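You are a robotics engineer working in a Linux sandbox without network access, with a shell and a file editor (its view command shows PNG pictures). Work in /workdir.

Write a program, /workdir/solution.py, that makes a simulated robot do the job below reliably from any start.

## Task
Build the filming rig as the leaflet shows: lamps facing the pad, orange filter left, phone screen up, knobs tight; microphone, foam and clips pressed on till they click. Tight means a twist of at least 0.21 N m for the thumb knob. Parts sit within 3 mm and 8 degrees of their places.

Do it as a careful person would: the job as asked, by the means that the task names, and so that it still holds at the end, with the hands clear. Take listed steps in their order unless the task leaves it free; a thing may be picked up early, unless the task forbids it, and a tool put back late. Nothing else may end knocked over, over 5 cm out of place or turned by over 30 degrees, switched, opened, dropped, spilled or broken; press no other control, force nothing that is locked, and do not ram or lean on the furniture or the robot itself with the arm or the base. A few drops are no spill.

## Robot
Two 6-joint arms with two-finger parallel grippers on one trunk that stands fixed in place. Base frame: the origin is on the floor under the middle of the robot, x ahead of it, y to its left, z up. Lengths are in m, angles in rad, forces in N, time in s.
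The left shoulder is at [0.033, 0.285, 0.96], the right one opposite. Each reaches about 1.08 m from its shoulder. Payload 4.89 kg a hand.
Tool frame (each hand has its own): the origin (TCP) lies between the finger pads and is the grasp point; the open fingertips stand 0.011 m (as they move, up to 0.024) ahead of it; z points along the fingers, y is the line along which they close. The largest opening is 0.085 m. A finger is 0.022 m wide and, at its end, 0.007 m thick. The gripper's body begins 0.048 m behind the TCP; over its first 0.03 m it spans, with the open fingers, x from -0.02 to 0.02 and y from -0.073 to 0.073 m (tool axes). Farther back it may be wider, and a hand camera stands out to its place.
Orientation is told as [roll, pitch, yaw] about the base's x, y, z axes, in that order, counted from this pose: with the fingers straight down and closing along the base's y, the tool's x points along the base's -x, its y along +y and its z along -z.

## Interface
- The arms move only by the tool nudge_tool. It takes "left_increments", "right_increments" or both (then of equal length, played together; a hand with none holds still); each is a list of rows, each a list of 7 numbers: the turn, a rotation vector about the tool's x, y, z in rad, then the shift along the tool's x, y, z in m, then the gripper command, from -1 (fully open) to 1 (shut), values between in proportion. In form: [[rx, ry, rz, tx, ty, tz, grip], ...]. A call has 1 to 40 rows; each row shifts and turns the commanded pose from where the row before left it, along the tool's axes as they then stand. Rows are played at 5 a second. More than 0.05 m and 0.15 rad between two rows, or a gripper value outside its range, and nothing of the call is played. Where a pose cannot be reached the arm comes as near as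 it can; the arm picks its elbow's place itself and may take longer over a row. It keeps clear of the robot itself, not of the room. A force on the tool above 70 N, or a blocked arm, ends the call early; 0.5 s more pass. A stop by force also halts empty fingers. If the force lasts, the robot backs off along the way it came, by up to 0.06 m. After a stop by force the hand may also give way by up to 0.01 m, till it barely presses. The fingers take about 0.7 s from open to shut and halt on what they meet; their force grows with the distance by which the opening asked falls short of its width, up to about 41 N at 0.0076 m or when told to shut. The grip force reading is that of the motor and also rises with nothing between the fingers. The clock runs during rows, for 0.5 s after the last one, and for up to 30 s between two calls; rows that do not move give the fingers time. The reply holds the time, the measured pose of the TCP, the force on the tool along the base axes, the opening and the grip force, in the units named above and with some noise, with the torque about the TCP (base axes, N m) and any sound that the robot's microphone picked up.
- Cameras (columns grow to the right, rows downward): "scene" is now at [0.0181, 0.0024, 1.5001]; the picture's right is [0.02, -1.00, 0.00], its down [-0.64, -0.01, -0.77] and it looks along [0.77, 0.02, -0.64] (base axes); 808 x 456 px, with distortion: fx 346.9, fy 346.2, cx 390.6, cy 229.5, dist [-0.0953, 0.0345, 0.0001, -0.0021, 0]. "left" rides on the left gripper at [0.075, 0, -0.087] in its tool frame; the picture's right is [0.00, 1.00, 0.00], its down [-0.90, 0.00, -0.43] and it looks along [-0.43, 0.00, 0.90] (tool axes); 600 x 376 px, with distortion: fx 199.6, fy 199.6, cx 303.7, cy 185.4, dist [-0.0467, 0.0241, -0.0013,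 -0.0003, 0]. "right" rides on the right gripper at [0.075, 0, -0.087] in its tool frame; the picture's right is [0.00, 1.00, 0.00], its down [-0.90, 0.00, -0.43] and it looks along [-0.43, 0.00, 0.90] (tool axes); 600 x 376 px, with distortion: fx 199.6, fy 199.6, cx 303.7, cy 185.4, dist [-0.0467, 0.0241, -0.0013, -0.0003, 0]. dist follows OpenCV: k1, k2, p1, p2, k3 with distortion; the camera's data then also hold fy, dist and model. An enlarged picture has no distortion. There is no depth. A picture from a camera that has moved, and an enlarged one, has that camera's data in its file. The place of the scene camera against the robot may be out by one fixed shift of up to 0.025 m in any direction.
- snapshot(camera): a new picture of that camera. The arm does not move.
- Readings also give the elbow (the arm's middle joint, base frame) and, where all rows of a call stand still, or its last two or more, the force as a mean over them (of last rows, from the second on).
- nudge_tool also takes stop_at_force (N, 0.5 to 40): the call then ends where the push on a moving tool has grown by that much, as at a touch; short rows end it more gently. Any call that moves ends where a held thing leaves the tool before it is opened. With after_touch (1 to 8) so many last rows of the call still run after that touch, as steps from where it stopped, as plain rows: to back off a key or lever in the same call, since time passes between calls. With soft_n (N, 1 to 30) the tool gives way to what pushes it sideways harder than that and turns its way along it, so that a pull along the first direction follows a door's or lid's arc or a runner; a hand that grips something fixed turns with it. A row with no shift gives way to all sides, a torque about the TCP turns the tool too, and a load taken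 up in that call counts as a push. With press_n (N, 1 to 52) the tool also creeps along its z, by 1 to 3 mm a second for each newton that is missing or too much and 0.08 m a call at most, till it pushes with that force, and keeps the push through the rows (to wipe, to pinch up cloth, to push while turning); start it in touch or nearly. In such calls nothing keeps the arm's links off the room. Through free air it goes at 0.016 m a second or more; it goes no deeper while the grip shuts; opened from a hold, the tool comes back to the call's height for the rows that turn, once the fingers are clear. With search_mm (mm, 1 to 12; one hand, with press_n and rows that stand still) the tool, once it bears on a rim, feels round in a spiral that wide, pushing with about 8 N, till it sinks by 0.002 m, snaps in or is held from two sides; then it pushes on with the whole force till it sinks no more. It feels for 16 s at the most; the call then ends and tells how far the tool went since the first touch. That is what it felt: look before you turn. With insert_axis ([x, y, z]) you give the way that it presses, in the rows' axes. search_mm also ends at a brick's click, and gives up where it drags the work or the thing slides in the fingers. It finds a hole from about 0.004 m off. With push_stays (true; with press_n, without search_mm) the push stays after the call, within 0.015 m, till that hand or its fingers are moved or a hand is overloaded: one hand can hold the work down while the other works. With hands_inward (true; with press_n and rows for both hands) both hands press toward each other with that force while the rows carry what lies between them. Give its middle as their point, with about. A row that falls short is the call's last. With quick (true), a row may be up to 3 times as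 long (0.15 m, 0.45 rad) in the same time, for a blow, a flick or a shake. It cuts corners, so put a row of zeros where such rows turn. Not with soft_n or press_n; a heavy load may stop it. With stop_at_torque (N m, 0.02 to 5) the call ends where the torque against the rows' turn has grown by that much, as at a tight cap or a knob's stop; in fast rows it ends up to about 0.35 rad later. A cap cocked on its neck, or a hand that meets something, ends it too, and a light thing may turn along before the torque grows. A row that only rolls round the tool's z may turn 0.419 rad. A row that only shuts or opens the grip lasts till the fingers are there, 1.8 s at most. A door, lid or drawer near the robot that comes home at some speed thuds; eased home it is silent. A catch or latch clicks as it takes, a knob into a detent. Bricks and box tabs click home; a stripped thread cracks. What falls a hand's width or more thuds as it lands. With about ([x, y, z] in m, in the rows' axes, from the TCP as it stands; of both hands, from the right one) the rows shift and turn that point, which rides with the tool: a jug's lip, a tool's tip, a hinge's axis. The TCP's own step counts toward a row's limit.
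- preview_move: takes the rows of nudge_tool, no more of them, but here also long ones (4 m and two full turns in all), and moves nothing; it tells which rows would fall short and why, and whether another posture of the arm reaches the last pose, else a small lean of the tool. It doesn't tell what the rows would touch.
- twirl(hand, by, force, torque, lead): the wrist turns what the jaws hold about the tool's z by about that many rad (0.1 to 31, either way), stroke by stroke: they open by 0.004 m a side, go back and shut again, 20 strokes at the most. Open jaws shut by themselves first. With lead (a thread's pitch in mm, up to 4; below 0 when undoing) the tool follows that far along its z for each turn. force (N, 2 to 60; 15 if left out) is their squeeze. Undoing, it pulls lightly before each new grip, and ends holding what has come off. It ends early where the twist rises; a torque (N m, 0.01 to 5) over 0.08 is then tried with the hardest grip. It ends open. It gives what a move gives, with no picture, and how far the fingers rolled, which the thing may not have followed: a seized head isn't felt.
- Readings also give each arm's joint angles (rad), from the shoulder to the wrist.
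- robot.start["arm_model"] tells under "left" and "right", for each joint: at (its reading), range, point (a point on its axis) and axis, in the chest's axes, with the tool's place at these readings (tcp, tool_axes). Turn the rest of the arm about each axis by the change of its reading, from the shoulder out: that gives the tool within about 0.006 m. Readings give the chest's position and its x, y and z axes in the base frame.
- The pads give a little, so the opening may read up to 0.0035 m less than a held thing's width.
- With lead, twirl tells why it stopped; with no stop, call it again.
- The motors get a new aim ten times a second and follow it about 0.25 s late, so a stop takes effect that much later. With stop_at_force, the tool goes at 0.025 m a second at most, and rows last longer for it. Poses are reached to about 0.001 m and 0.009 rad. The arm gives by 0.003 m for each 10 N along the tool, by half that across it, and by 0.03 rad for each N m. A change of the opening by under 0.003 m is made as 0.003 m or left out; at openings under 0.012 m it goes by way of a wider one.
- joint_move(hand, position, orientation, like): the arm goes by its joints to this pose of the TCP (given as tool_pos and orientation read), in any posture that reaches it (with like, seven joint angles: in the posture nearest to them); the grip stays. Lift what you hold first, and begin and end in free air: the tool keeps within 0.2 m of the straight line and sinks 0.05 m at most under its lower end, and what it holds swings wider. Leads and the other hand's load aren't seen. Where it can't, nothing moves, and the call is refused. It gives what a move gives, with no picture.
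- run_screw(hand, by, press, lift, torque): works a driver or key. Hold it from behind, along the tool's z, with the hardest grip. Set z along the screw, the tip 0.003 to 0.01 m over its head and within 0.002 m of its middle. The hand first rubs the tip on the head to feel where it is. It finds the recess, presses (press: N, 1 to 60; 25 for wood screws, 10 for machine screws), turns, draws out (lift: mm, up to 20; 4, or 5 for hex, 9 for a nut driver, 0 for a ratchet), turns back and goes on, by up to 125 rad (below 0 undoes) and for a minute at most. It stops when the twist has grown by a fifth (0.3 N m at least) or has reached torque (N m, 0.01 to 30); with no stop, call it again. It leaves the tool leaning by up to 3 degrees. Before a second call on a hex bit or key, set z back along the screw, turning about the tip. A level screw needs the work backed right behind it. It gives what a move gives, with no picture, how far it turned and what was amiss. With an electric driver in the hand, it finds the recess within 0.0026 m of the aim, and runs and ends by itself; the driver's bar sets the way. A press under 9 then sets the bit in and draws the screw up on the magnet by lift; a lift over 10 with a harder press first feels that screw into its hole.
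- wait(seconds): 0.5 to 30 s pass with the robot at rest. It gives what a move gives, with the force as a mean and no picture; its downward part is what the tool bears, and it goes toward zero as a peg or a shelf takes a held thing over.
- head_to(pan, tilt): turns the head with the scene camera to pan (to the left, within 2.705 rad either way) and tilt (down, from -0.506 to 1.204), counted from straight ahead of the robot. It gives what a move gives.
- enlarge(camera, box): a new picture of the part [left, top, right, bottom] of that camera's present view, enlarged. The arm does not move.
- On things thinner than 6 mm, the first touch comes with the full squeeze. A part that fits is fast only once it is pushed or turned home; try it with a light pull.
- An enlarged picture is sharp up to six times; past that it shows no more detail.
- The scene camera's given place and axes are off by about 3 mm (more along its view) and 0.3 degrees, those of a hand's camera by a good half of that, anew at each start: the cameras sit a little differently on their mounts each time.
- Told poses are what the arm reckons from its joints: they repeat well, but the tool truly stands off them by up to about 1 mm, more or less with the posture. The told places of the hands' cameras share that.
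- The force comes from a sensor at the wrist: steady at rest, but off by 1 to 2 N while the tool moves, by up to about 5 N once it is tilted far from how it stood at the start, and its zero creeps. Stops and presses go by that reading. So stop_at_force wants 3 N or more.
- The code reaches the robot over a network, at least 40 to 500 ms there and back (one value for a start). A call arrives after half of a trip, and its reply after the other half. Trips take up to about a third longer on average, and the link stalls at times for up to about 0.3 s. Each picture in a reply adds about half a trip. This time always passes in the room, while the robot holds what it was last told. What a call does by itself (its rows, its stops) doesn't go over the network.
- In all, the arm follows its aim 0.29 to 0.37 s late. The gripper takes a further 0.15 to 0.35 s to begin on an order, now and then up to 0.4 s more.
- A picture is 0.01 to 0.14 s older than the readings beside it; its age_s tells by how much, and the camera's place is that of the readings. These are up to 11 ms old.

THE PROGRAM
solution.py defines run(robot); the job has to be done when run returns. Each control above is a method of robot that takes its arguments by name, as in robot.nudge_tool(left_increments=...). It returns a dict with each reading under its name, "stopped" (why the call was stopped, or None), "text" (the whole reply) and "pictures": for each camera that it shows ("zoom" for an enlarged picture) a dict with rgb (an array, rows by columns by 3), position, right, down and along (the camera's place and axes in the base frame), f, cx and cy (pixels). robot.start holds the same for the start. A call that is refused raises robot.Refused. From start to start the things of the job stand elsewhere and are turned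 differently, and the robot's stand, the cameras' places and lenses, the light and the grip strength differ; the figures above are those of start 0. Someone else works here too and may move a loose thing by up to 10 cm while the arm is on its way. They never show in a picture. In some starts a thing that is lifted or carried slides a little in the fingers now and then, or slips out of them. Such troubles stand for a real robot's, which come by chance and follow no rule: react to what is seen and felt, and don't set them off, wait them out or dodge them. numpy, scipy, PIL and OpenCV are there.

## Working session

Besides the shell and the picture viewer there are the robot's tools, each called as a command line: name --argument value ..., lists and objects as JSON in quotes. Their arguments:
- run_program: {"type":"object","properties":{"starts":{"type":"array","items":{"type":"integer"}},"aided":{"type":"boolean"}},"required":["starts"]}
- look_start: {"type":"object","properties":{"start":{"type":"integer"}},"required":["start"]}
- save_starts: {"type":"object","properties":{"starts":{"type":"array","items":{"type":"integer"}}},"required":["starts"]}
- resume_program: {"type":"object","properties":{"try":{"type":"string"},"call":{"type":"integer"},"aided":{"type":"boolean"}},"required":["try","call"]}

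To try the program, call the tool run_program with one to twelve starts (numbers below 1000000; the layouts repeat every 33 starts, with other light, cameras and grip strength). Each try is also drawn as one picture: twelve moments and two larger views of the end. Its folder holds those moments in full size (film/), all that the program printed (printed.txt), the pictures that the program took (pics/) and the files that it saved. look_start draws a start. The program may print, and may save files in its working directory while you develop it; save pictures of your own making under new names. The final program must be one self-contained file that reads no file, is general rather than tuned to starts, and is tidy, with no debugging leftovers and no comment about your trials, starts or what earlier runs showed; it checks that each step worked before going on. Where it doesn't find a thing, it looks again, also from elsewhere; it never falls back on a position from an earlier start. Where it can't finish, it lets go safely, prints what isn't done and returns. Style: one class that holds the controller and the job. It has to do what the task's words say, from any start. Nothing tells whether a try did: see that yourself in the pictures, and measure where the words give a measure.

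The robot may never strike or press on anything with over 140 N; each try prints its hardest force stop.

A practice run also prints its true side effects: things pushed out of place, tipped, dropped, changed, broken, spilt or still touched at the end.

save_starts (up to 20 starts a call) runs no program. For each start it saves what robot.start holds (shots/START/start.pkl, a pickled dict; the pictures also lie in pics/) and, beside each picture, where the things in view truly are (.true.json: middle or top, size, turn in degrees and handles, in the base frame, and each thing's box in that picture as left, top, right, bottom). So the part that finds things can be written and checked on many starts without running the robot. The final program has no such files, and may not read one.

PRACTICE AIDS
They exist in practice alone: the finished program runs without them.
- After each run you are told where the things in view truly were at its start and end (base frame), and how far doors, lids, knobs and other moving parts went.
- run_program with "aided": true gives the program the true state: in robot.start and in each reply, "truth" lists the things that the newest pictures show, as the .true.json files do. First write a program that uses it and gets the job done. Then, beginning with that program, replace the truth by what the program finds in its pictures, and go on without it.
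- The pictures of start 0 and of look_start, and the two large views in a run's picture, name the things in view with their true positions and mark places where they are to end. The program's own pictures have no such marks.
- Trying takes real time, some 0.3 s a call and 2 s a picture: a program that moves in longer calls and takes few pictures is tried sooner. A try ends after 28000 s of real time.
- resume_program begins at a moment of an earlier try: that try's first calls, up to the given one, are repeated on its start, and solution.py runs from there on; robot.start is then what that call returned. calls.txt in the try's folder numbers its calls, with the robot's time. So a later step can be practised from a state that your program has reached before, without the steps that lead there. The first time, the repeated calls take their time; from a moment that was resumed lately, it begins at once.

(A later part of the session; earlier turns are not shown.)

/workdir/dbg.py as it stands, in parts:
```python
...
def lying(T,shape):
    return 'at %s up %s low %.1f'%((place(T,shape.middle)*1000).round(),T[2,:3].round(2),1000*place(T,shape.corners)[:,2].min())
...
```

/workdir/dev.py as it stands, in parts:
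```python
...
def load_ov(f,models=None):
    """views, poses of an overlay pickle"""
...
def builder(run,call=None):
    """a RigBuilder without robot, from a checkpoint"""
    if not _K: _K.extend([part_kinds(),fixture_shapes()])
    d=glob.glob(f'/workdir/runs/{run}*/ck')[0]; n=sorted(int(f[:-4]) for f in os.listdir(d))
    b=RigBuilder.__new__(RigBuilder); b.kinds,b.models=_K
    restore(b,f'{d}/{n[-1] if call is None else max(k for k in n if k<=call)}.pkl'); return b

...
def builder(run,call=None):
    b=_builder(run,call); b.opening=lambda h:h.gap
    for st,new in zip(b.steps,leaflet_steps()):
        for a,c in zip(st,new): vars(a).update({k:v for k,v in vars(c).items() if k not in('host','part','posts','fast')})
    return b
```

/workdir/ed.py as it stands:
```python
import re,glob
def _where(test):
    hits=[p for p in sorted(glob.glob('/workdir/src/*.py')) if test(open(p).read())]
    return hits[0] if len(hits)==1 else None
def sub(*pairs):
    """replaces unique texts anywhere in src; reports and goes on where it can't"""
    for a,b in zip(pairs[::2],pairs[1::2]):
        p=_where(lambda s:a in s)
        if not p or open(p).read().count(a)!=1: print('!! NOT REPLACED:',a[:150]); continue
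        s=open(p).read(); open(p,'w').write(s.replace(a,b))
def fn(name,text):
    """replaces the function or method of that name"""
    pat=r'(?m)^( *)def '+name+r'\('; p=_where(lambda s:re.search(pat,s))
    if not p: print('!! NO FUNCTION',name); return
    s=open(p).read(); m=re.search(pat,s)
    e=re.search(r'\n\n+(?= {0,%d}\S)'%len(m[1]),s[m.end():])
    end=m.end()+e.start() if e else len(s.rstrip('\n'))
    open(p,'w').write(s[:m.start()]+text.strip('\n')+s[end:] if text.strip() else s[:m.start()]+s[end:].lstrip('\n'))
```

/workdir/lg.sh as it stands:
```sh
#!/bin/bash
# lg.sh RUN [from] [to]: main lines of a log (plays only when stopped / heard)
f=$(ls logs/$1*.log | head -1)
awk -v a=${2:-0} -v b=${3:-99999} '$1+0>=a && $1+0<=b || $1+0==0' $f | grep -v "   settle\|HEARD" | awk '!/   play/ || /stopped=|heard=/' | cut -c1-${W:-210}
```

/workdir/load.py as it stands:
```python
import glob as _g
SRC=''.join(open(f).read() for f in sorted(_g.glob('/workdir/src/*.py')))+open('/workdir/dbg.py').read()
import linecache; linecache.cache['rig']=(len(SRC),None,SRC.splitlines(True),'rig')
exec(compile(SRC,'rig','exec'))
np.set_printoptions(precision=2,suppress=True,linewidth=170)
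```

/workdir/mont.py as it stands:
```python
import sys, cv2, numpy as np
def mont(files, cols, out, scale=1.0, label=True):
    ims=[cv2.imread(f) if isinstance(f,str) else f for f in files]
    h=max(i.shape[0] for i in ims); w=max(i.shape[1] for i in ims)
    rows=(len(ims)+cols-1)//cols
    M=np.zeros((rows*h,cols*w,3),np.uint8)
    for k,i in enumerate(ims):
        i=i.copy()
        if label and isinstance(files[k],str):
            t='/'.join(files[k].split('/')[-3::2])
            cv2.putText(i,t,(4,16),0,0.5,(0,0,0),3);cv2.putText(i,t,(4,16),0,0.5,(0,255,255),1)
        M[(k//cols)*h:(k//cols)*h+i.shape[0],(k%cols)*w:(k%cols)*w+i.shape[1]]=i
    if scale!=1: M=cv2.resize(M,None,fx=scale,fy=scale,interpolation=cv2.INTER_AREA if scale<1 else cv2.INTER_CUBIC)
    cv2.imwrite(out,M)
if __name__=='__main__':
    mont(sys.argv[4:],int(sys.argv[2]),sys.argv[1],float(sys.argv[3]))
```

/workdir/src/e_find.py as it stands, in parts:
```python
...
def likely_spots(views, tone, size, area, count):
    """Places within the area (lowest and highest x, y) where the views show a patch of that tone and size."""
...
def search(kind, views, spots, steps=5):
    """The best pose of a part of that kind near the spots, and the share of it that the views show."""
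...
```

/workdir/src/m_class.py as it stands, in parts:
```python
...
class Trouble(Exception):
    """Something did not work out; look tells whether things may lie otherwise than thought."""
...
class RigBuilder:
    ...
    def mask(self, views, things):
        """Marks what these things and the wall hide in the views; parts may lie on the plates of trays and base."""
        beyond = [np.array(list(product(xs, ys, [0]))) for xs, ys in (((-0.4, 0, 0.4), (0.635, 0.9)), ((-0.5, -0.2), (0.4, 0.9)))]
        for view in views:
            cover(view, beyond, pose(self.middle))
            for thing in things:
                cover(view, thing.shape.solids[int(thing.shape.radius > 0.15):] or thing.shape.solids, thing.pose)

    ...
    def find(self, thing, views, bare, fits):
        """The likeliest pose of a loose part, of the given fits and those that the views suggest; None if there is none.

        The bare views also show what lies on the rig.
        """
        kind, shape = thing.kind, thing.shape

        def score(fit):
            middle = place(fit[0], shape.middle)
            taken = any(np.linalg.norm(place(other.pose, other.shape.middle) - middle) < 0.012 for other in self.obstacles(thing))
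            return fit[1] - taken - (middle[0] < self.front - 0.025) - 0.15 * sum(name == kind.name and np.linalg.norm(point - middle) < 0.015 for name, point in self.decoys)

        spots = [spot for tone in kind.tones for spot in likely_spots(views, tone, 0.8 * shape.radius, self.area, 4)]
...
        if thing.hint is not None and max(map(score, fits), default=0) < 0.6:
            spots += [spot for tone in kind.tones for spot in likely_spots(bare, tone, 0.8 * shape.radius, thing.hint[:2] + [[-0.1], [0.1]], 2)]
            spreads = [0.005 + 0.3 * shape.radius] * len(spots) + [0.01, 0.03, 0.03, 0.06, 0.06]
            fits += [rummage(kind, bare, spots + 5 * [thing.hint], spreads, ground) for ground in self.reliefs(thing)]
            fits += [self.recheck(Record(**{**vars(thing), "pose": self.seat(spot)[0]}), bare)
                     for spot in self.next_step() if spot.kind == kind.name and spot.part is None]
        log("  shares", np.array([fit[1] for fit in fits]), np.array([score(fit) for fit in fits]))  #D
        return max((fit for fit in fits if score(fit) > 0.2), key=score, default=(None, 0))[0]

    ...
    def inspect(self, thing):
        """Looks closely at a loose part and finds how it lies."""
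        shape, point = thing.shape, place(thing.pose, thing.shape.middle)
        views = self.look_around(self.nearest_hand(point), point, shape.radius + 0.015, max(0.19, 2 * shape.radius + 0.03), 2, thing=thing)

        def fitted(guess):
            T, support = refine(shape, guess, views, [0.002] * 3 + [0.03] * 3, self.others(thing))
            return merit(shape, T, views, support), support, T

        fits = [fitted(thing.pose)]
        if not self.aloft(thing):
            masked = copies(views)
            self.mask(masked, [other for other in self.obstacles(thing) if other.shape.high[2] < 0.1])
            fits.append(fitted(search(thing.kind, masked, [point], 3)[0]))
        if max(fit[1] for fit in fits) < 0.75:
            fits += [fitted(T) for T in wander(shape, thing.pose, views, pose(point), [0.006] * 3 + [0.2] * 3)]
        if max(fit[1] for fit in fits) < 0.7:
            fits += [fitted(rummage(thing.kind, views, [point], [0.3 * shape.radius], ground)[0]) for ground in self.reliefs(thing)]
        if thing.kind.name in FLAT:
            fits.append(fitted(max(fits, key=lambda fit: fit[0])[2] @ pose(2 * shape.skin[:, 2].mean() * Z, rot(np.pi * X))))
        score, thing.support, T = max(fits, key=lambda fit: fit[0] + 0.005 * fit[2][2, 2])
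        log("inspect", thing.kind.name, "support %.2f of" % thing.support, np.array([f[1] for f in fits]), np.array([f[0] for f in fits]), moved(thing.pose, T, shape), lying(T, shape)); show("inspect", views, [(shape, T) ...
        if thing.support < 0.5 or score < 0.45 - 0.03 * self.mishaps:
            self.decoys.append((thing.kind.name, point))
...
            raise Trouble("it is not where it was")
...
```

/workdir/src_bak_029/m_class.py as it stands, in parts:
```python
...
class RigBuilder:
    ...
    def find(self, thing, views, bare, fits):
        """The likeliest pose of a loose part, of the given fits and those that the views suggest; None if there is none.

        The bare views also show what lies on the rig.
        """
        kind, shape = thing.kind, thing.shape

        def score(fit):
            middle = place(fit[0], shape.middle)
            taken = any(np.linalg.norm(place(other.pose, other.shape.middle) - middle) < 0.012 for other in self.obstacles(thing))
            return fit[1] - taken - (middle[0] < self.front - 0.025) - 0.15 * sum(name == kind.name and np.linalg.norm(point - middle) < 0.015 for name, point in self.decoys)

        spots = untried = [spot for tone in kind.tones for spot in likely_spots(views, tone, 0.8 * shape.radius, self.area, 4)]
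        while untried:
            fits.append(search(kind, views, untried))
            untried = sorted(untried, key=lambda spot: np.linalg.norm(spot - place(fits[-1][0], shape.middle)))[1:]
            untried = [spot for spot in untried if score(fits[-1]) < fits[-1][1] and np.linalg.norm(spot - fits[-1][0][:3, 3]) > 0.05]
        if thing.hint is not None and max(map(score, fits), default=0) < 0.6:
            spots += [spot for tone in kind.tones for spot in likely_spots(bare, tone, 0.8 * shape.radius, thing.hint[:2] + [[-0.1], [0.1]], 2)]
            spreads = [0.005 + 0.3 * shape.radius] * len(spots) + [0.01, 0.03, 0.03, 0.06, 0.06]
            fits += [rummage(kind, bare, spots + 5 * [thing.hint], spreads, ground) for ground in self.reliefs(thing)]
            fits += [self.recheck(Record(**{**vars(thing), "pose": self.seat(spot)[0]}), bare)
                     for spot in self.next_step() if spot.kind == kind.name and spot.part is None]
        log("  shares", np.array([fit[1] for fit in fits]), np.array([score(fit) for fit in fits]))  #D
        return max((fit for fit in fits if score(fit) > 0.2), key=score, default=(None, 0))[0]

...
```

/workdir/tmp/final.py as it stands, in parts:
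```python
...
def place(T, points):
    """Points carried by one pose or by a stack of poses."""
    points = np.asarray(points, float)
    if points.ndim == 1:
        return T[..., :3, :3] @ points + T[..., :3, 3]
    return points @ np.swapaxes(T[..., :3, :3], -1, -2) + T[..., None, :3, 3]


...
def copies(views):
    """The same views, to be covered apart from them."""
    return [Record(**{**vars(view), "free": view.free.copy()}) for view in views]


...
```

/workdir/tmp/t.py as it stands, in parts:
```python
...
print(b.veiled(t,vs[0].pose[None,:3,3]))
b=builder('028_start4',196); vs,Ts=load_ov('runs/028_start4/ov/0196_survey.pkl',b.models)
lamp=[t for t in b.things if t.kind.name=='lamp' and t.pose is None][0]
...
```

View /workdir/tmp/m.png

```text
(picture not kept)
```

```bash
cd /workdir; export OMP_NUM_THREADS=1 PYTHONPATH=.:$PYTHONPATH; cat > tmp/e.py <<'E'
from ed import *
sub('''        spots = untried = [spot for tone in kind.tones for spot in likely_spots(views, tone, 0.8 * shape.radius, self.area, 4)]
        while untried:
            fits.append(search(kind, views, untried))
            untried = sorted(untried, key=lambda spot: np.linalg.norm(spot - place(fits[-1][0], shape.middle)))[1:]
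            untried = [spot for spot in untried if score(fits[-1]) < fits[-1][1] and np.linalg.norm(spot - fits[-1][0][:3, 3]) > 0.05]
''','''        spots = [spot for tone in kind.tones for spot in likely_spots(views, tone, 0.8 * shape.radius, self.area, 4)]
        fits += [search(kind, views, spots)] if spots else []
        for spot in spots:
            if max(map(score, fits)) < 0.5:
                fits.append(search(kind, views, [spot], 8))
''',
'''            thing.pose, thing.hint = None, point
            raise Trouble("it is not where it was")
        thing.pose = T''','''            thing.pose, thing.hint = None, point if thing.hint is None else thing.hint
            raise Trouble("it is not where it was")
        thing.pose, thing.hint = T, None''')
E
python tmp/e.py; cat > tmp/t2.py <<'E'
from dev import *
load.log=lambda *a:print(*a); load.show=lambda *a:None
np.set_printoptions(precision=2,suppress=True,linewidth=200)
for run,call in [('030_start143',c) for c in (239,309,349,389,429)]+[('028_start4',196)]:
    b=builder(run,call+1)
    views,_=load_ov(f'runs/{run}/ov/{call:04d}_survey.pkl',b.models)
    lamps=[t for t in b.things if t.kind.name=='lamp' and t.host is None]
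    th=[t for t in lamps if t.hint is not None][0]; th.pose=None
    b.mask(views,b.fixtures); bare=copies(views)
    b.mask(views,[t for t in b.things if t.pose is not None])
    t0=time.time();T=b.find(th,views,bare,[]); print('==',run,call,'hint',th.hint,lying(T,th.shape),time.time()-t0)
E
python tmp/t2.py
```

```text
  recheck lamp 0.34 0.00 d [-1.5  0.3 -0. ] r [-0.  -0.4  0. ]
  recheck lamp 0.37 0.00 d [-1.6  1.6 -0.1] r [-0.4  0.1 -0.4]
  shares [0.35 0.   0.43 0.19 0.22 0.37 0.4  0.23 0.16 0.01 0.11 0.14 0.14 0.28 0.   0.  ] [ 0.35  0.    0.43 -0.81  0.22  0.37  0.4   0.23  0.16  0.01  0.11  0.14  0.14  0.28  0.    0.  ]
== 030_start143 239 hint [ 0.71 -0.03  0.86] at [735. -84. 764.] up [0.   0.96 0.27] low 741.0 43.80266261100769
  shares [0.31 0.62] [0.31 0.62]
== 030_start143 309 hint [0.65 0.02 0.8 ] at [735. -81. 764.] up [0.   0.96 0.27] low 740.5 8.073957443237305
  recheck lamp 0.36 0.00 d [-2.  -1.6  0. ] r [-0.1  0.2  0.5]
  shares [0.4  0.51 0.33 0.  ] [0.4  0.51 0.33 0.  ]
== 030_start143 349 hint [0.65 0.04 0.8 ] at [735. -84. 765.] up [-0.01  0.95  0.3 ] low 740.8 24.05330467224121
  shares [0.27 0.62] [0.12 0.62]
== 030_start143 389 hint [0.87 0.06 0.76] at [735. -81. 764.] up [-0.01  0.96  0.28] low 740.0 7.324159145355225
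  recheck lamp 0.26 0.00 d [-1.6 -1.1 -0.1] r [ 0.1 -0.6 -0.1]
  shares [0.3  0.6  0.36 0.  ] [ 0.15  0.6  -0.64  0.  ]
== 030_start143 429 hint [0.64 0.03 0.77] at [735. -81. 763.] up [-0.    0.96  0.27] low 740.2 21.2812442779541Traceback (most recent call last):
  File "/workdir/tmp/t2.py", line 8, in <module>
    th=[t for t in lamps if t.hint is not None][0]; th.pose=None
       ~~~~~~~~~~~~~~~~~~~~~~~~~~~~~~~~~~~~~~~~^^^
IndexError: list index out of range
```

```bash
cd /workdir; export OMP_NUM_THREADS=1 PYTHONPATH=.:$PYTHONPATH; sed -i "s/for run,call in .*/for run,call in [('028_start4',196)]:/; s/th=\[t for t in lamps if t.hint is not None\]\[0\]/th=[t for t in lamps if t.pose is None or t.pose[1,3]<.1][0]/" tmp/t2.py; python tmp/t2.py; cat findtest.py; grep -c shares logs/030_*.log; grep -h -A1 shares logs/030_start13*.log | grep -B1 -E "stock (lamp|knob|clip|battery)" | grep shares | cut -c1-100 | awk '{print $4,$5,$6}' | tr '\n' ' '
```

```text
  shares [0.68 0.4  0.11 0.63 0.16 0.22 0.4  0.43 0.73 0.1  0.18 0.16 0.14] [-0.32  0.4   0.11 -0.37  0.16  0.22  0.4   0.43 -0.27  0.1  -0.82  0.16  0.14]
== 028_start4 196 hint None at [863.   1. 760.] up [-0.99 -0.11 -0.05] low 740.2 26.29695463180542
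from dev import *
def offline():
    b=RigBuilder.__new__(RigBuilder); b.kinds,b.models=KINDS,MODELS; b.things,b.fixtures=[],[]
    b.hands={n:Record(name=n,gap=FULL_OPEN,load=None,aim=PARKED[n]) for n in SIDE}; b.opening=lambda h:h.gap
    return b
def cached():
    import os
    f='/workdir/tmp/kinds.pkl'; key=''.join(open(f'/workdir/src/{n}.py').read() for n in('a_geom','b_shapes','d_arm','f_kinds'))
    if os.path.exists(f):
        k,v=pickle.load(open(f,'rb'))
        if k==key: return v
    v=part_kinds(),fixture_shapes(); pickle.dump((key,v),open(f+str(os.getpid()),'wb')); os.rename(f+str(os.getpid()),f); return v
KINDS,MODELS=cached()
def world(s):
    d=pickle.load(open(f'/workdir/data/f{s}.pkl','rb')); b=offline()
    b.fixtures=[Record(shape=MODELS[n],pose=T) for n,T in zip(('left tray','right tray','leaflet'),d['fix'])]
    b.things=[Record(kind=KINDS[n],shape=KINDS[n].shape,pose=T,share=q,fitted=False) for n,T,q in d['things']]; b.base=b.things[0]
    b.middle=(d['fix'][0][:3,3]+d['fix'][1][:3,3])/2; b.front,b.wall=b.middle[0]-.195,b.middle[1]+.61
    return b
def report(s,things):
    tr=truth(s); txt=[]
    for th in things:
        kind,T,q=th.kind.name,th.pose,th.share
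        c=place(T,th.shape.middle); m=[t for t in tr if t['kind']==kind]; tilt=np.degrees(angle(T[:3,2],Z))
        if not m: txt.append('%s %.2f'%(kind[:3],q)); continue
        t=min(m,key=lambda t:np.linalg.norm(c-t['centre'])); e=np.linalg.norm(c-t['centre'])*1000
        dy=(np.degrees(np.arctan2(T[1,0],T[0,0]))-t['yaw']+90)%180-90 if kind in('battery','clip','bridge','pad','phone') else (np.degrees(np.arctan2(T[1,0],T[0,0]))-t['yaw']+180)%360-180 if kind in('lamp','base') else 0
        bad=(e>6 or abs(tilt-t['tilt'])>8 or abs(dy)>6 and t['tilt']<45) and not(len(m)<th.kind.count and e>50)
        txt.append('%s %.2f'%(kind[:3],q)+(' [!! e%.0f tilt %.0f/%d dy %.0f]'%(e,tilt,t['tilt'],dy) if bad else ''))
    return ', '.join(txt)
if __name__=='__main__':
  for s in map(int,sys.argv[1:]):
    V=survey_of(s); b=offline(); t0=time.time(); b.find_furniture(V); b.take_stock(V)
    print(s,'t=%.0f'%(time.time()-t0),report(s,b.things),flush=True)
    pickle.dump(dict(fix=[f.pose for f in b.fixtures],things=[(t.kind.name,t.pose,t.share) for t in b.things]),open(f'data/f{s}.pkl','wb'))
logs/030_start123.log:16
logs/030_start125.log:14
logs/030_start130.log:14
logs/030_start131.log:16
logs/030_start132.log:15
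logs/030_start135.log:15
logs/030_start139.log:14
logs/030_start143.log:41
[1.03] [1.03]  [0.79] [0.79]  [0.78] [0.78]  [0.69] [0.69]  [0.73] [0.73]  [0.5] [0.5]  [0.83] [0.83]  [0.77] [0.77]  [1.03] [1.03]  [0.75] [0.75]  [0.73] [0.73]  [0.78] [0.78]  [0.54] [0.54]  [0.53] [0.53]  [0.52] [0.52]  [0.49] [0.49]  [0.91 0.35] [0.91 [0.86 0.34] [0.86 [1.06] [1.06]  [0.61] [0.61]  [0.91] [0.91]  [0.84] [0.84]  [0.71] [0.71]  [0.55] [0.55]  [0.86] [0.86]  [0.69] [0.69]  [0.79] [0.79]  [0.68] [0.68]  [0.99] [0.99]  [0.64] [0.64]  [0.81] [0.81]  [0.76] [0.76]  [0.68] [0.68]  [0.62] [0.62]  [0.92] [0.92]  [0.83] [0.83]  [0.83] [0.83]  [0.78] [0.78]  [0.67] [0.67]  [0.7] [0.7]  [0.79] [0.79]  [0.56] [0.56]  
```

```bash
cd /workdir; grep -E "TROUBLE|CLIP ASIDE|PUT|thud" logs/030_start1{23,25,30,31,32,35,39}.log | cut -c10-150
```

```text
start123.log: 149   406 TROUBLE the arm was held up on its way
start123.log: 151   410 TROUBLE it slipped out of the fingers
start123.log: 423  1152 TROUBLE no grip serves
start123.log: 427  1162 TROUBLE no grip serves
start125.log: 225   548 PUT off [-0.2  0.4  1.4] r [ 0.2  0.  -0.1] F [-2.4 -2.2  1.1]
start125.log: 275   674 PUT off [-0.4 -0.   0.7] r [-0.   0.4 -0.1] F [-1.8 -0.6  1.9]
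start125.log: 434  1043 PUT off [0.3 0.2 1. ] r [-0.1 -0.1  0.2] F [0.5 0.8 0. ]
start125.log: 871  2059 CLIP ASIDE 2.20 0
start125.log: 875  2068 CLIP ASIDE -2.20 0
start125.log: 879  2078 CLIP ASIDE 4.40 0
start125.log: 883  2087 CLIP ASIDE -4.40 0
start125.log: 887  2098 CLIP ASIDE 0 0
start125.log: 891  2108 TROUBLE the fingers can't get at it
start130.log: 243   598 PUT off [ 0.1 -0.2  0.7] r [0.  0.  0.3] F [ 0.3  0.6 -0.5]
start130.log: 781  1941 PUT off [-2.  -0.1  0.2] r [0.  0.1 0.1] F [0.2 0.6 2.7]
start131.log: 418   985 TROUBLE no grip serves
start131.log: 448  1056 TROUBLE it slipped out of the fingers
start131.log: 893  2206 PUT off [ 0.  -0.7  0.3] r [ 0.1 -0.   0. ] F [-0.3  0.4  2.1]
start131.log: 895  2210 TROUBLE it has to be gripped anew
start132.log: 743  1902 PUT off [ 0.7  0.3 -0.4] r [-0.1  0.1 -0. ] F [-1.3 -1.2  1.9]
start132.log: 751  1920 TROUBLE the arm was held up on its way
start135.log: 247   612 PUT off [ 0.8 -0.2  0. ] r [-0.2 -0.  -0.1] F [-0.2 -0.9  1.1]
start139.log: 393  1059 PUT off [0.2 0.  3.1] r [ 0.  -0.2 -0.2] F [-0.  -0.2 -1. ]
```

```bash
cd /workdir; W=260 ./lg.sh 030_start123 143 152; echo; W=260 ./lg.sh 030_start132 730 754 | cut -c1-260; echo;  W=170 ./lg.sh 030_start131 410 425 | grep -v play; echo; W=170 ./lg.sh 030_start125 845 935 | grep -v -E "play|settle|recheck|shares"
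```

```text
   0     0 ==== checkpoint base real 33 cpu 11 MB 187
 144   393 hold [0.98 0.98] d [-0.   0.   0.8] r [-0.  -0.3  0. ] open 40.0 1 
 148   404   peek spread 0.41
 148   404 host base 2 support 0.70 d [ 2.23  1.81 -0.86] r [ 0.1  -0.03  0.21] lean [ 0.09 -0.06]
 149   406 TROUBLE the arm was held up on its way
 149   406 ==== checkpoint lamp real 418 cpu 82 MB 362
 150   408    play left 28 {} miss [ 326.7 -364.1 -306.1] [-0.3  0.3 14. ] F [ 0.8 -0.4 -1.1] open 0.0 stopped=stopped in row 3 (left hand): the held thing left the tool; the commanded pose is now the measured one
 151   410 TROUBLE it slipped out of the fingers
 151   410 ==== checkpoint lamp real 420 cpu 82 MB 362

   0     0 ==== checkpoint base real 33 cpu 11 MB 187
 730  1866 inspect clip support 0.94 of [0.53 0.73 0.94 0.74 0.62] [0.37 0.62 0.91 0.62 0.51] d [-2.5 -2.6  2.1] r [28.2 -5.4  0.4] at [810. 206. 751.] up [-0.48  0.   -0.88] low 739.4
 730  1866 PLAN right clip 4.90 left False tilt [46.28 15.  ] w 71.00
 733  1875 pick clip left gap 85.0 support 1.00 d [ 0.  -0.3 -0.1] r [ 0.2 -0.   0. ]
 738  1885 hold [0.98 0.98] d [-0.   0.   0.3] r [ 0.1 -0.4 -0.1] open 71.3 1 
 741  1896 hold [0.93 0.89 0.89 0.83 0.91 0.88 0.76] d [-0.1 -0.   0.2] r [ 0.  -0.8 -0.1] open 71.3 2 
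 743  1902    play left 17 {'stop_at_force': 4} miss [0.6 0.2 2.4] [ 0.1 -0.   0.1] F [-1.3 -1.2  1.9] open 71.3 stopped=stopped in row 16 (left hand): FORCE
 743  1902 PUT off [ 0.7  0.3 -0.4] r [-0.1  0.1 -0. ] F [-1.3 -1.2  1.9]
 749  1913 inspect clip support 0.78 of [0.78 0.78] [0.72 0.72] d [ 1.3 -0.4 -0.4] r [ 89.7 156.1   0.2] at [717. 269. 755.] up [ 1.  0. -0.] low 746.8
 749  1913 PLAN right clip 2.32 left True tilt [60.03 30.04] w 71.00
 751  1920 TROUBLE the arm was held up on its way
 751  1920 ==== checkpoint clip real 1401 cpu 154 MB 368

   0     0 ==== checkpoint base real 33 cpu 11 MB 187
 411   973 IN short -1.0 off [ 0.4 -0.6 -1. ] r [-0.1 -0.2 -0.1] F [0.6 1.2 0.9]
 414   976 RESULT right upright 1 0.95 [ 0.37 -0.43 -0.31] 0.2 deg
 414   976 ==== checkpoint bridge real 790 cpu 116 MB 368
 418   985 inspect bridge support 0.86 of [0.84 0.85 0.86] [0.77 0.77 0.79] d [-2.1 -1.2 -4.1] r [ 19.7 178.9  -1.9] at [771. 399. 751.] up [-0.   -0.02 -1.  ] low 743.9
 418   985 TROUBLE no grip serves
 418   985 ==== checkpoint bridge real 801 cpu 121 MB 368
 422   997 inspect bridge support 0.89 of [0.85 0.89 0.85] [0.78 0.83 0.77] d [-0.4  0.1  5.5] r [ 20.  178.9  -3. ] at [771. 399. 756.] up [ 0.   -0.01  1.  ] low 749.6
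 422   997 PLAN bridge 1.07 left True tilt [0.66 0.1 ] w 62.80

   0     0 ==== checkpoint base real 34 cpu 11 MB 187
 847  2018 hold [0.94 0.82 0.84 0.91 0.63 0.76 0.94] d [-5.6 -0.1  4.3] r [ -0.  -17.1  -0.1] open 70.7 1 SLID
 851  2026   peek spread 0.50
 851  2026 host bridge 2 support 0.95 d [-0.41 -0.08 -0.17] r [-0.02  0.01 -0.01] lean [-0.36  0.13]
 853  2028 hold [1.   0.74 0.55 0.76 1.   0.99 1.  ] d [ 3.3  0.  -4.9] r [-0.1 -1.2 -0.1] open 70.7 4 SLID
 857  2033   peek spread 0.48
 857  2033 host bridge 2 support 0.98 d [-0.17 -0.09  0.09] r [-0.02 -0.01 -0.03] lean [-0.37  0.15]
 859  2036 hold [1. 1.] d [-0.2 -0.   0.1] r [ 0.  -0.5  0. ] open 70.7 4 
 866  2050 IN short 2.2 off [ 0.2 -0.2  2.2] r [ 0.1 -0.   0.1] F [1.6 2.3 2.7]
 868  2055 PUSHED 24 [1.5 1.1 2.7]
 871  2059 CLIP ASIDE 2.20 0
 872  2063 PUSHED 24 [-0.7  2.1  3.3]
 875  2068 CLIP ASIDE -2.20 0
 876  2072 PUSHED 24 [ 0.4 -1.2  2.6]
 879  2078 CLIP ASIDE 4.40 0
 880  2082 PUSHED 24 [0.2 1.3 3.9]
 883  2087 CLIP ASIDE -4.40 0
 884  2091 PUSHED 24 [-2.4 -4.5 20. ]
 887  2098 CLIP ASIDE 0 0
 888  2102 PUSHED 24 [-0.6 -7.5 21.3]
 891  2108 TROUBLE the fingers can't get at it
 891  2108 ==== checkpoint clip real 1503 cpu 159 MB 362
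 923  2173 rig [0.71 0.69] d [-0.2 -1.6  0.4] r [ 0.2  0.3 -0.4]
 927  2213 base 0.73 d [ 1.9  0.1 -0. ] r [-0.   0.   0.1] at [913. 161. 760.] up [0. 0. 1.] low 738.8
 927  2213 RESULT pad 2 0.98 [-1.09  0.32  0.62] 0.8 deg
 927  2213 RESULT microphone 2 0.00 [0. 0. 0.] 0.0 deg
 933  2225 RESULT microphone 3 0.97 [-0.4   0.23  0.55] 0.1 deg
 933  2225 RESULT foam 2 0.00 [0. 0. 0.] 0.0 deg
```

```bash
cd /workdir; grep -E "^ *(149|150|151) " logs/030_start123.log | cut -c1-330; grep -E "^ *(750|751|752|753) " logs/030_start132.log | cut -c1-330; awk '$1>=864 && $1<=892' logs/030_start125.log | cut -c1-200;  awk '$1>=933' logs/030_start125.log | grep -v -E "play|settle|recheck|shares" | cut -c1-150 | head -40
```

```text
 149   406    play left 6 {} miss [ 4.2 -9.1 11.8] [-2.7 -1.8 -0.5] F [ 12.4 -20.2  17.9] open 42.8 
 149   406 TROUBLE the arm was held up on its way
 149   406 ==== checkpoint lamp real 418 cpu 82 MB 362
 150   408    play left 28 {} miss [ 326.7 -364.1 -306.1] [-0.3  0.3 14. ] F [ 0.8 -0.4 -1.1] open 0.0 stopped=stopped in row 3 (left hand): the held thing left the tool; the commanded pose is now the measured one
 151   410    play left 5 {} miss [0. 0. 0.] [ 0.1  0.1 -0. ] F [ 0.8 -0.2 -0.8] open 0.0 
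 151   410 TROUBLE it slipped out of the fingers
 151   410 ==== checkpoint lamp real 420 cpu 82 MB 362
 750  1916    play left 1 {} miss [-0.1  0.1  0.1] [-0.   0.   0.2] F [-0.8 -1.3  0.7] open 85.3 
 751  1920    play left 18 {} miss [-7.   3.9 67.3] [ 0.   7.1 -4.6] F [-0.2 -1.   0.6] open 85.3 
 751  1920 TROUBLE the arm was held up on its way
 751  1920 ==== checkpoint clip real 1401 cpu 154 MB 368
 752  1926    play left 26 {} miss [ 1.3 -1.4  1.8] [ 0.1 -0.   0. ] F [-0.6 -0.7  0.1] open 85.3 
 753  1930    play right 16 {} miss [-1.4 -0.3 -1.2] [ 0.   0.1 -0.1] F [0.4 1.4 0.1] open 85.3 
 864  2044    play left 5 {} miss [-0.2  0.4  0.3] [ 0.  -0.2  0.1] F [0.3 1.7 0.9] open 70.7 
 864  2044    settle [-0.12  0.46  0.  ]
 865  2046    play left 5 {} miss [-0.1 -0.1  0.3] [ 0.  -0.2  0.1] F [0.4 1.9 0.8] open 70.7 
 865  2046    settle [-0.02 -0.14  0.  ]
 866  2050    play left 23 {'stop_at_force': 6} miss [ 0.2  0.2 10.2] [0.  0.1 0.1] F [1.6 2.3 2.7] open 70.7 stopped=stopped in row 17 (left hand): FORCE
 866  2050 IN short 2.2 off [ 0.2 -0.2  2.2] r [ 0.1 -0.   0.1] F [1.6 2.3 2.7]
 867  2051    play left 1 {} miss [0.2 0.2 0.1] [0.  0.1 0.1] F [1.4 2.2 2. ] open 70.7 
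 868  2055    play left 19 {'stop_at_force': 24} miss [ 0.3 -0.2 13.2] [-0.3 -0.1  0.1] F [1.5 1.1 2.7] open 72.0 stopped=stopped in row 16 (left hand): FORCE
 868  2055 PUSHED 24 [1.5 1.1 2.7]
 869  2056    play left 3 {} miss [ 0.1 -0.1  0. ] [ 0. -0.  0.] F [2.2 0.8 1.4] open 72.0 
 870  2058    play left 6 {'stop_at_force': 10} miss [ 0.5  0.4 -4.8] [-0.3 -0.   0.1] F [ 0.2  1.5 -1.2] open 72.0 stopped=stopped in row 5 (left hand): FORCE
 871  2059    play left 7 {'stop_at_force': 6} miss [0.6 1.3 3.3] [-0.2 -0.   0.1] F [1.1 2.6 0.9] open 72.0 stopped=stopped in row 6 (left hand): FORCE
 871  2059 CLIP ASIDE 2.20 0
 872  2063    play left 19 {'stop_at_force': 24} miss [ 1.4  0.8 16.6] [ 0.   0.3 -0. ] F [-0.7  2.1  3.3] open 72.0 stopped=stopped in row 17 (left hand): FORCE
 872  2063 PUSHED 24 [-0.7  2.1  3.3]
 873  2065    play left 3 {} miss [ 0.9  0.2 -0.1] [-0.1  0.3  0. ] F [-2.2 -0.3  4.5] open 72.0 
 874  2066    play left 6 {'stop_at_force': 10} miss [ 2.3 -2.4 -6.8] [-0.2  0.5 -0. ] F [-0.3  2.5 -2.5] open 72.0 stopped=stopped in row 6 (left hand): FORCE
 875  2068    play left 6 {'stop_at_force': 6} miss [ 1.3 -2.   3.3] [-0.5  0.2  0. ] F [ 1.6 -2.1  2.8] open 72.0 
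 875  2068 CLIP ASIDE -2.20 0
 876  2072    play left 19 {'stop_at_force': 24} miss [ 1.5 -2.  19.9] [-0.3  0.1 -0. ] F [ 0.4 -1.2  2.6] open 72.0 stopped=stopped in row 16 (left hand): FORCE
 876  2072 PUSHED 24 [ 0.4 -1.2  2.6]
 877  2074    play left 4 {} miss [ 0.9 -0.3  0.2] [-0.3  0.5  0.1] F [ 0.3  0.9 -4.1] open 72.0 
 878  2076    play left 7 {'stop_at_force': 10} miss [ 1.5  1.2 -1.3] [-0.1  0.1  0.1] F [-0.5  2.5  0.5] open 70.7 stopped=stopped in row 7 (left hand): FORCE
 879  2078    play left 10 {'stop_at_force': 6} miss [0.8 0.4 4.4] [-0.2  0.1 -0. ] F [1.3 1.9 1.4] open 70.7 stopped=stopped in row 7 (left hand): FORCE
 879  2078 CLIP ASIDE 4.40 0
 880  2082    play left 19 {'stop_at_force': 24} miss [ 1.1 -0.1 15.6] [-0.2  0.2  0. ] F [0.2 1.3 3.9] open 72.0 stopped=stopped in row 18 (left hand): FORCE
 880  2082 PUSHED 24 [0.2 1.3 3.9]
 881  2083    play left 3 {} miss [ 0.5  0.  -0. ] [ 0.   0.2 -0.1] F [-0.9  1.5  4.4] open 72.0 
 882  2085    play left 8 {'stop_at_force': 10} miss [ 2.1 -6.9 -3.5] [-0.3  0.3  0.1] F [-0.2 -0.1 -3.4] open 72.0 stopped=stopped in row 6 (left hand): FORCE
 883  2087    play left 11 {'stop_at_force': 6} miss [ 2.2 -6.5  6.1] [-0.3  0.3  0.1] F [-1.6 -0.8 -2.4] open 72.0 stopped=stopped in row 6 (left hand): FORCE
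 883  2087 CLIP ASIDE -4.40 0
 884  2091    play left 19 {'stop_at_force': 24} miss [ 0.7 -0.3 14.5] [-0.4  0.   0. ] F [-2.4 -4.5 20. ] open 72.0 
 884  2091 PUSHED 24 [-2.4 -4.5 20. ]
 885  2093    play left 7 {} miss [0.5 0.3 0.4] [-0.1  0.2  0.1] F [-1.6 -2.6 -2.8] open 72.0 
 886  2096    play left 7 {'stop_at_force': 10} miss [ 1.1 -1.1 -1.8] [-0.2 -0.   0.1] F [ 1.4 -5.6 -7.1] open 72.0 
 887  2098    play left 10 {'stop_at_force': 6} miss [ 0.9 -1.   7.2] [-0.  -0.1  0.2] F [ 0.8 -1.4 -1.3] open 72.0 stopped=stopped in row 7 (left hand): FORCE
 887  2098 CLIP ASIDE 0 0
 888  2102    play left 19 {'stop_at_force': 24} miss [ 1.1 -1.  13.4] [-0.5 -0.1  0.1] F [-0.6 -7.5 21.3] open 72.0 
 888  2102 PUSHED 24 [-0.6 -7.5 21.3]
 889  2104    play left 7 {} miss [ 0.6 -1.  -0.2] [-0.2  0.3 -0.1] F [-1.1 -4.3 -1.5] open 72.0 
 890  2106    play left 1 {} miss [ 0.8 -1.  -0.5] [-0.2  0.3  0. ] F [0.8 1.4 1.2] open 85.3 
 891  2108    play left 6 {} miss [1.3 1.5 0.7] [ 0.4 -0.1 -0.1] F [0.6 1.8 0.7] open 85.3 
 891  2108 TROUBLE the fingers can't get at it
 891  2108 ==== checkpoint clip real 1503 cpu 159 MB 362
 892  2114    play left 21 {} miss [-0.6  0.7 -1.4] [ 0.  -0.1  0.1] F [ 0.  -0.1  0.8] open 85.3 
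 933  2225 RESULT microphone 3 0.97 [-0.4   0.23  0.55] 0.1 deg
 933  2225 RESULT foam 2 0.00 [0. 0. 0.] 0.0 deg
 939  2232 RESULT foam 3 0.99 [ 0.21 -0.15 -0.77] 0.1 deg
 939  2232 RESULT left lamp 2 0.82 [-0.01 -0.17  1.43] 0.4 deg
 939  2232 RESULT right lamp 2 0.87 [ 1.29 -0.61  0.32] 0.4 deg
 939  2232 RESULT left battery 2 0.96 [-0.48 -0.23 -1.94] 0.2 deg
 939  2232 RESULT right battery 2 0.96 [-1.    0.07 -0.58] 0.4 deg
 939  2232 RESULT orange filter 2 0.94 [ 0.29 -0.88 -0.36] 0.1 deg
 939  2232 RESULT blue filter 2 0.93 [ 0.27  0.07 -1.07] 0.1 deg
 939  2232 RESULT left upright 2 0.90 [-0.24  1.22 -0.01] 0.4 deg
 939  2232 RESULT right upright 2 0.99 [2.34 0.29 0.98] 0.2 deg
 939  2232 RESULT bridge 2 0.81 [-0.45 -1.26  0.37] 0.1 deg
 939  2232 RESULT left knob 2 0.77 [1.2  0.08 0.  ] 0.3 deg
 939  2232 RESULT right knob 2 0.78 [-1.25 -0.86  0.  ] 0.1 deg
 939  2232 RESULT phone 2 0.86 [ 0.62  0.82 -0.92] 0.3 deg
 943  2245 inspect clip support 0.95 of [0.46 0.95 0.85 0.83] [0.   0.86 0.77 0.75] d [ 0.2 -8.1  1.4] r [ 3.6 -0.5 -0.1] at [938. 194. 913.] up [ 0.0
 943  2245 PLAN left clip 1.12 left True tilt [27.3  30.05] w 71.00
 947  2258 pick clip left gap 85.0 support 1.00 d [-0.8  1.3  0. ] r [-0.   0.  -0.2]
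 954  2271 hold [0.98 0.98] d [ 0.1 -0.   0.7] r [ 0. -0.  0.] open 70.7 1 
 958  2277   peek spread 0.46
 958  2277 host bridge 2 support 0.96 d [-1.9   0.76 -0.5 ] r [-0.03 -0.06  0.24] lean [-0.34  0.05]
 960  2279 hold [0.96 0.96] d [ 0.   0.2 -0.9] r [-0.1 -0.4 -0.1] open 70.7 4 
 970  2299 IN short 1.7 off [ 0.3 -0.1  1.7] r [-0.1 -0.   0.2] F [0.6 1.7 2.9]
 972  2304    HEARD ['heard: snap']
 972  2304 PUSHED 24 [ 0.4  2.4 20.1]
 976  2310 RESULT left clip 1 1.00 [0.68 0.41 0.05] 0.0 deg
 976  2310 ==== checkpoint clip real 1653 cpu 218 MB 434
 981  2325 inspect clip support 0.87 of [0.87 0.87] [0.84 0.84] d [-0.3  1.3 -0.3] r [0.3 0.3 0.2] at [ 820. -171.  757.] up [0.01 0.   1.  ] low 747.
 981  2325 PLAN right clip 1.23 left True tilt [29.58 30.08] w 71.00
 985  2340 pick clip left gap 85.0 support 1.00 d [-1.6 -0.7  0.1] r [-0.  -0.   0.1]
 992  2353 hold [1. 1.] d [ 0.2 -0.  -0.3] r [ 0.1  0.  -0.1] open 70.7 1 
 996  2362   peek spread 0.50
 996  2362 host bridge 2 support 0.97 d [0.8  0.36 0.  ] r [ 0.02 -0.   -0.  ] lean [-0.35  0.03]
 998  2364 hold [0.98 0.98] d [ 0.2  0.  -0.3] r [ 0.  -0.1 -0. ] open 70.7 4 
1004  2377 IN short 2.0 off [ 0.5 -0.4  2. ] r [-0.1 -0.1 -0.1] F [0.8 1.5 2.3]
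1006  2382    HEARD ['heard: snap']
1006  2382 PUSHED 24 [ 0.   1.6 21.1]
1010  2388 RESULT right clip 1 1.00 [0.07 0.13 0.23] 0.1 deg
1010  2388 ==== checkpoint end real 1687 cpu 222 MB 434
1014  2394 base 0.81 d [-0.2 -0.8  0.1] r [0. 0. 0.] at [911. 160. 760.] up [0.01 0.01 1.  ] low 739.0
```

```bash
cd /workdir; export OMP_NUM_THREADS=1 PYTHONPATH=.:$PYTHONPATH; awk '$1>=132 && $1<=149' logs/030_start123.log | cut -c1-200; ls runs/030_start123/ov | grep -E "^01(4|8)"; grep -E "^ *(751|750)\b" runs/030_start132/calls.txt | cut -c1-600; python mont.py tmp/m.png 2 1 runs/030_start123/ov/0144_hold0.jpg runs/030_start123/ov/0148_host[01].jpg runs/030_start123/ov/018*_base0.jpg
```

```text
 133   364    play right 11 {} miss [ 0.6 -0.1  0.3] [ 0.2 -0.2 -0.3] F [-0.2 -0.4  0.5] open 32.8 
 134   364 inspect lamp support 0.97 of [0.97 0.97] [0.85 0.85] d [-0.1 -0.   0.6] r [-0.2 -0.   0.3] at [ 660. -137.  773.] up [0. 0. 1.] low 748.6
 134   364 PLAN left lamp 0.08 left True tilt [0.24 0.12] w 39.70
 135   370    play right 19 {} miss [-0.1 -0.8 -1.1] [0.1 0.  0.1] F [ 0.  -0.1  0.7] open 32.8 
 136   372    play left 1 {} miss [-0.1  0.2 -0.5] [-0.2 -0.1 -0.2] F [ 1.   0.1 -0.2] open 60.0 
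 137   379    play left 31 {} miss [-0.2 -1.1  0.7] [-0.2 -0.1 -0.1] F [ 0.7 -0.8  0.4] open 60.0 
 138   379 pick lamp left gap 59.7 support 0.98 d [-1.   0.1 -0.3] r [-0.2 -0.   0. ]
 139   382    play left 4 {} miss [ 0.5 -0.1  1.2] [ 0.  -0.  -0.1] F [1.1 0.  0.2] open 60.0 
 139   382    settle [ 0.48 -0.12  0.  ]
 140   384    play left 5 {} miss [-0.3 -0.2  0.4] [ 0.  -0.  -0.1] F [ 0.8 -0.8  0.5] open 60.0 
 140   384    settle [-0.32 -0.21  0.  ]
 141   388    play left 14 {'stop_at_force': 7} miss [-0.1 -0.2  0.1] [ 0.  -0.  -0.1] F [ 0.9 -0.9  0.3] open 60.0 
 142   390    play left 1 {} miss [ 0.1 -0.2  0.2] [ 0.  -0.2 -0.1] F [ 0.4 -0.7  0.2] open 40.0 
 143   393    play left 9 {'stop_at_force': 20} miss [ 0.3 -0.5 -0.1] [ 0.  -0.2 -0.1] F [ 1.2 -0.7 -1. ] open 40.0 
 144   393 hold [0.98 0.98] d [-0.   0.   0.8] r [-0.  -0.3  0. ] open 40.0 1 
 145   400    play left 25 {} miss [ 0.8 -0.4  4. ] [-0.2 -0.1  0.1] F [-0.2  0.5 10.7] open 40.0 
 147   404    play left 10 {} miss [-0.2  0.3 -3.5] [-0.2 -0.1  0.1] F [ 0.4 -0.1 -0.3] open 40.0 
 148   404   peek spread 0.41
 148   404 host base 2 support 0.70 d [ 2.23  1.81 -0.86] r [ 0.1  -0.03  0.21] lean [ 0.09 -0.06]
 149   406    play left 6 {} miss [ 4.2 -9.1 11.8] [-2.7 -1.8 -0.5] F [ 12.4 -20.2  17.9] open 42.8 
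 149   406 TROUBLE the arm was held up on its way
 149   406 ==== checkpoint lamp real 418 cpu 82 MB 362
0144_hold.pkl
0144_hold0.jpg
0148_host.pkl
0148_host0.jpg
0148_host1.jpg
0187_base.pkl
0187_base0.jpg
0187_base1.jpg
0187_result.pkl
0187_result0.jpg
0187_result1.jpg
0187_survey.pkl
0187_survey0.jpg
0187_survey1.jpg
0187_survey10.jpg
0187_survey11.jpg
0187_survey12.jpg
0187_survey13.jpg
0187_survey14.jpg
0187_survey2.jpg
0187_survey3.jpg
0187_survey4.jpg
0187_survey5.jpg
0187_survey6.jpg
0187_survey7.jpg
0187_survey8.jpg
0187_survey9.jpg
750 1916.4 s nudge_tool
751 1919.6 s nudge_tool
```

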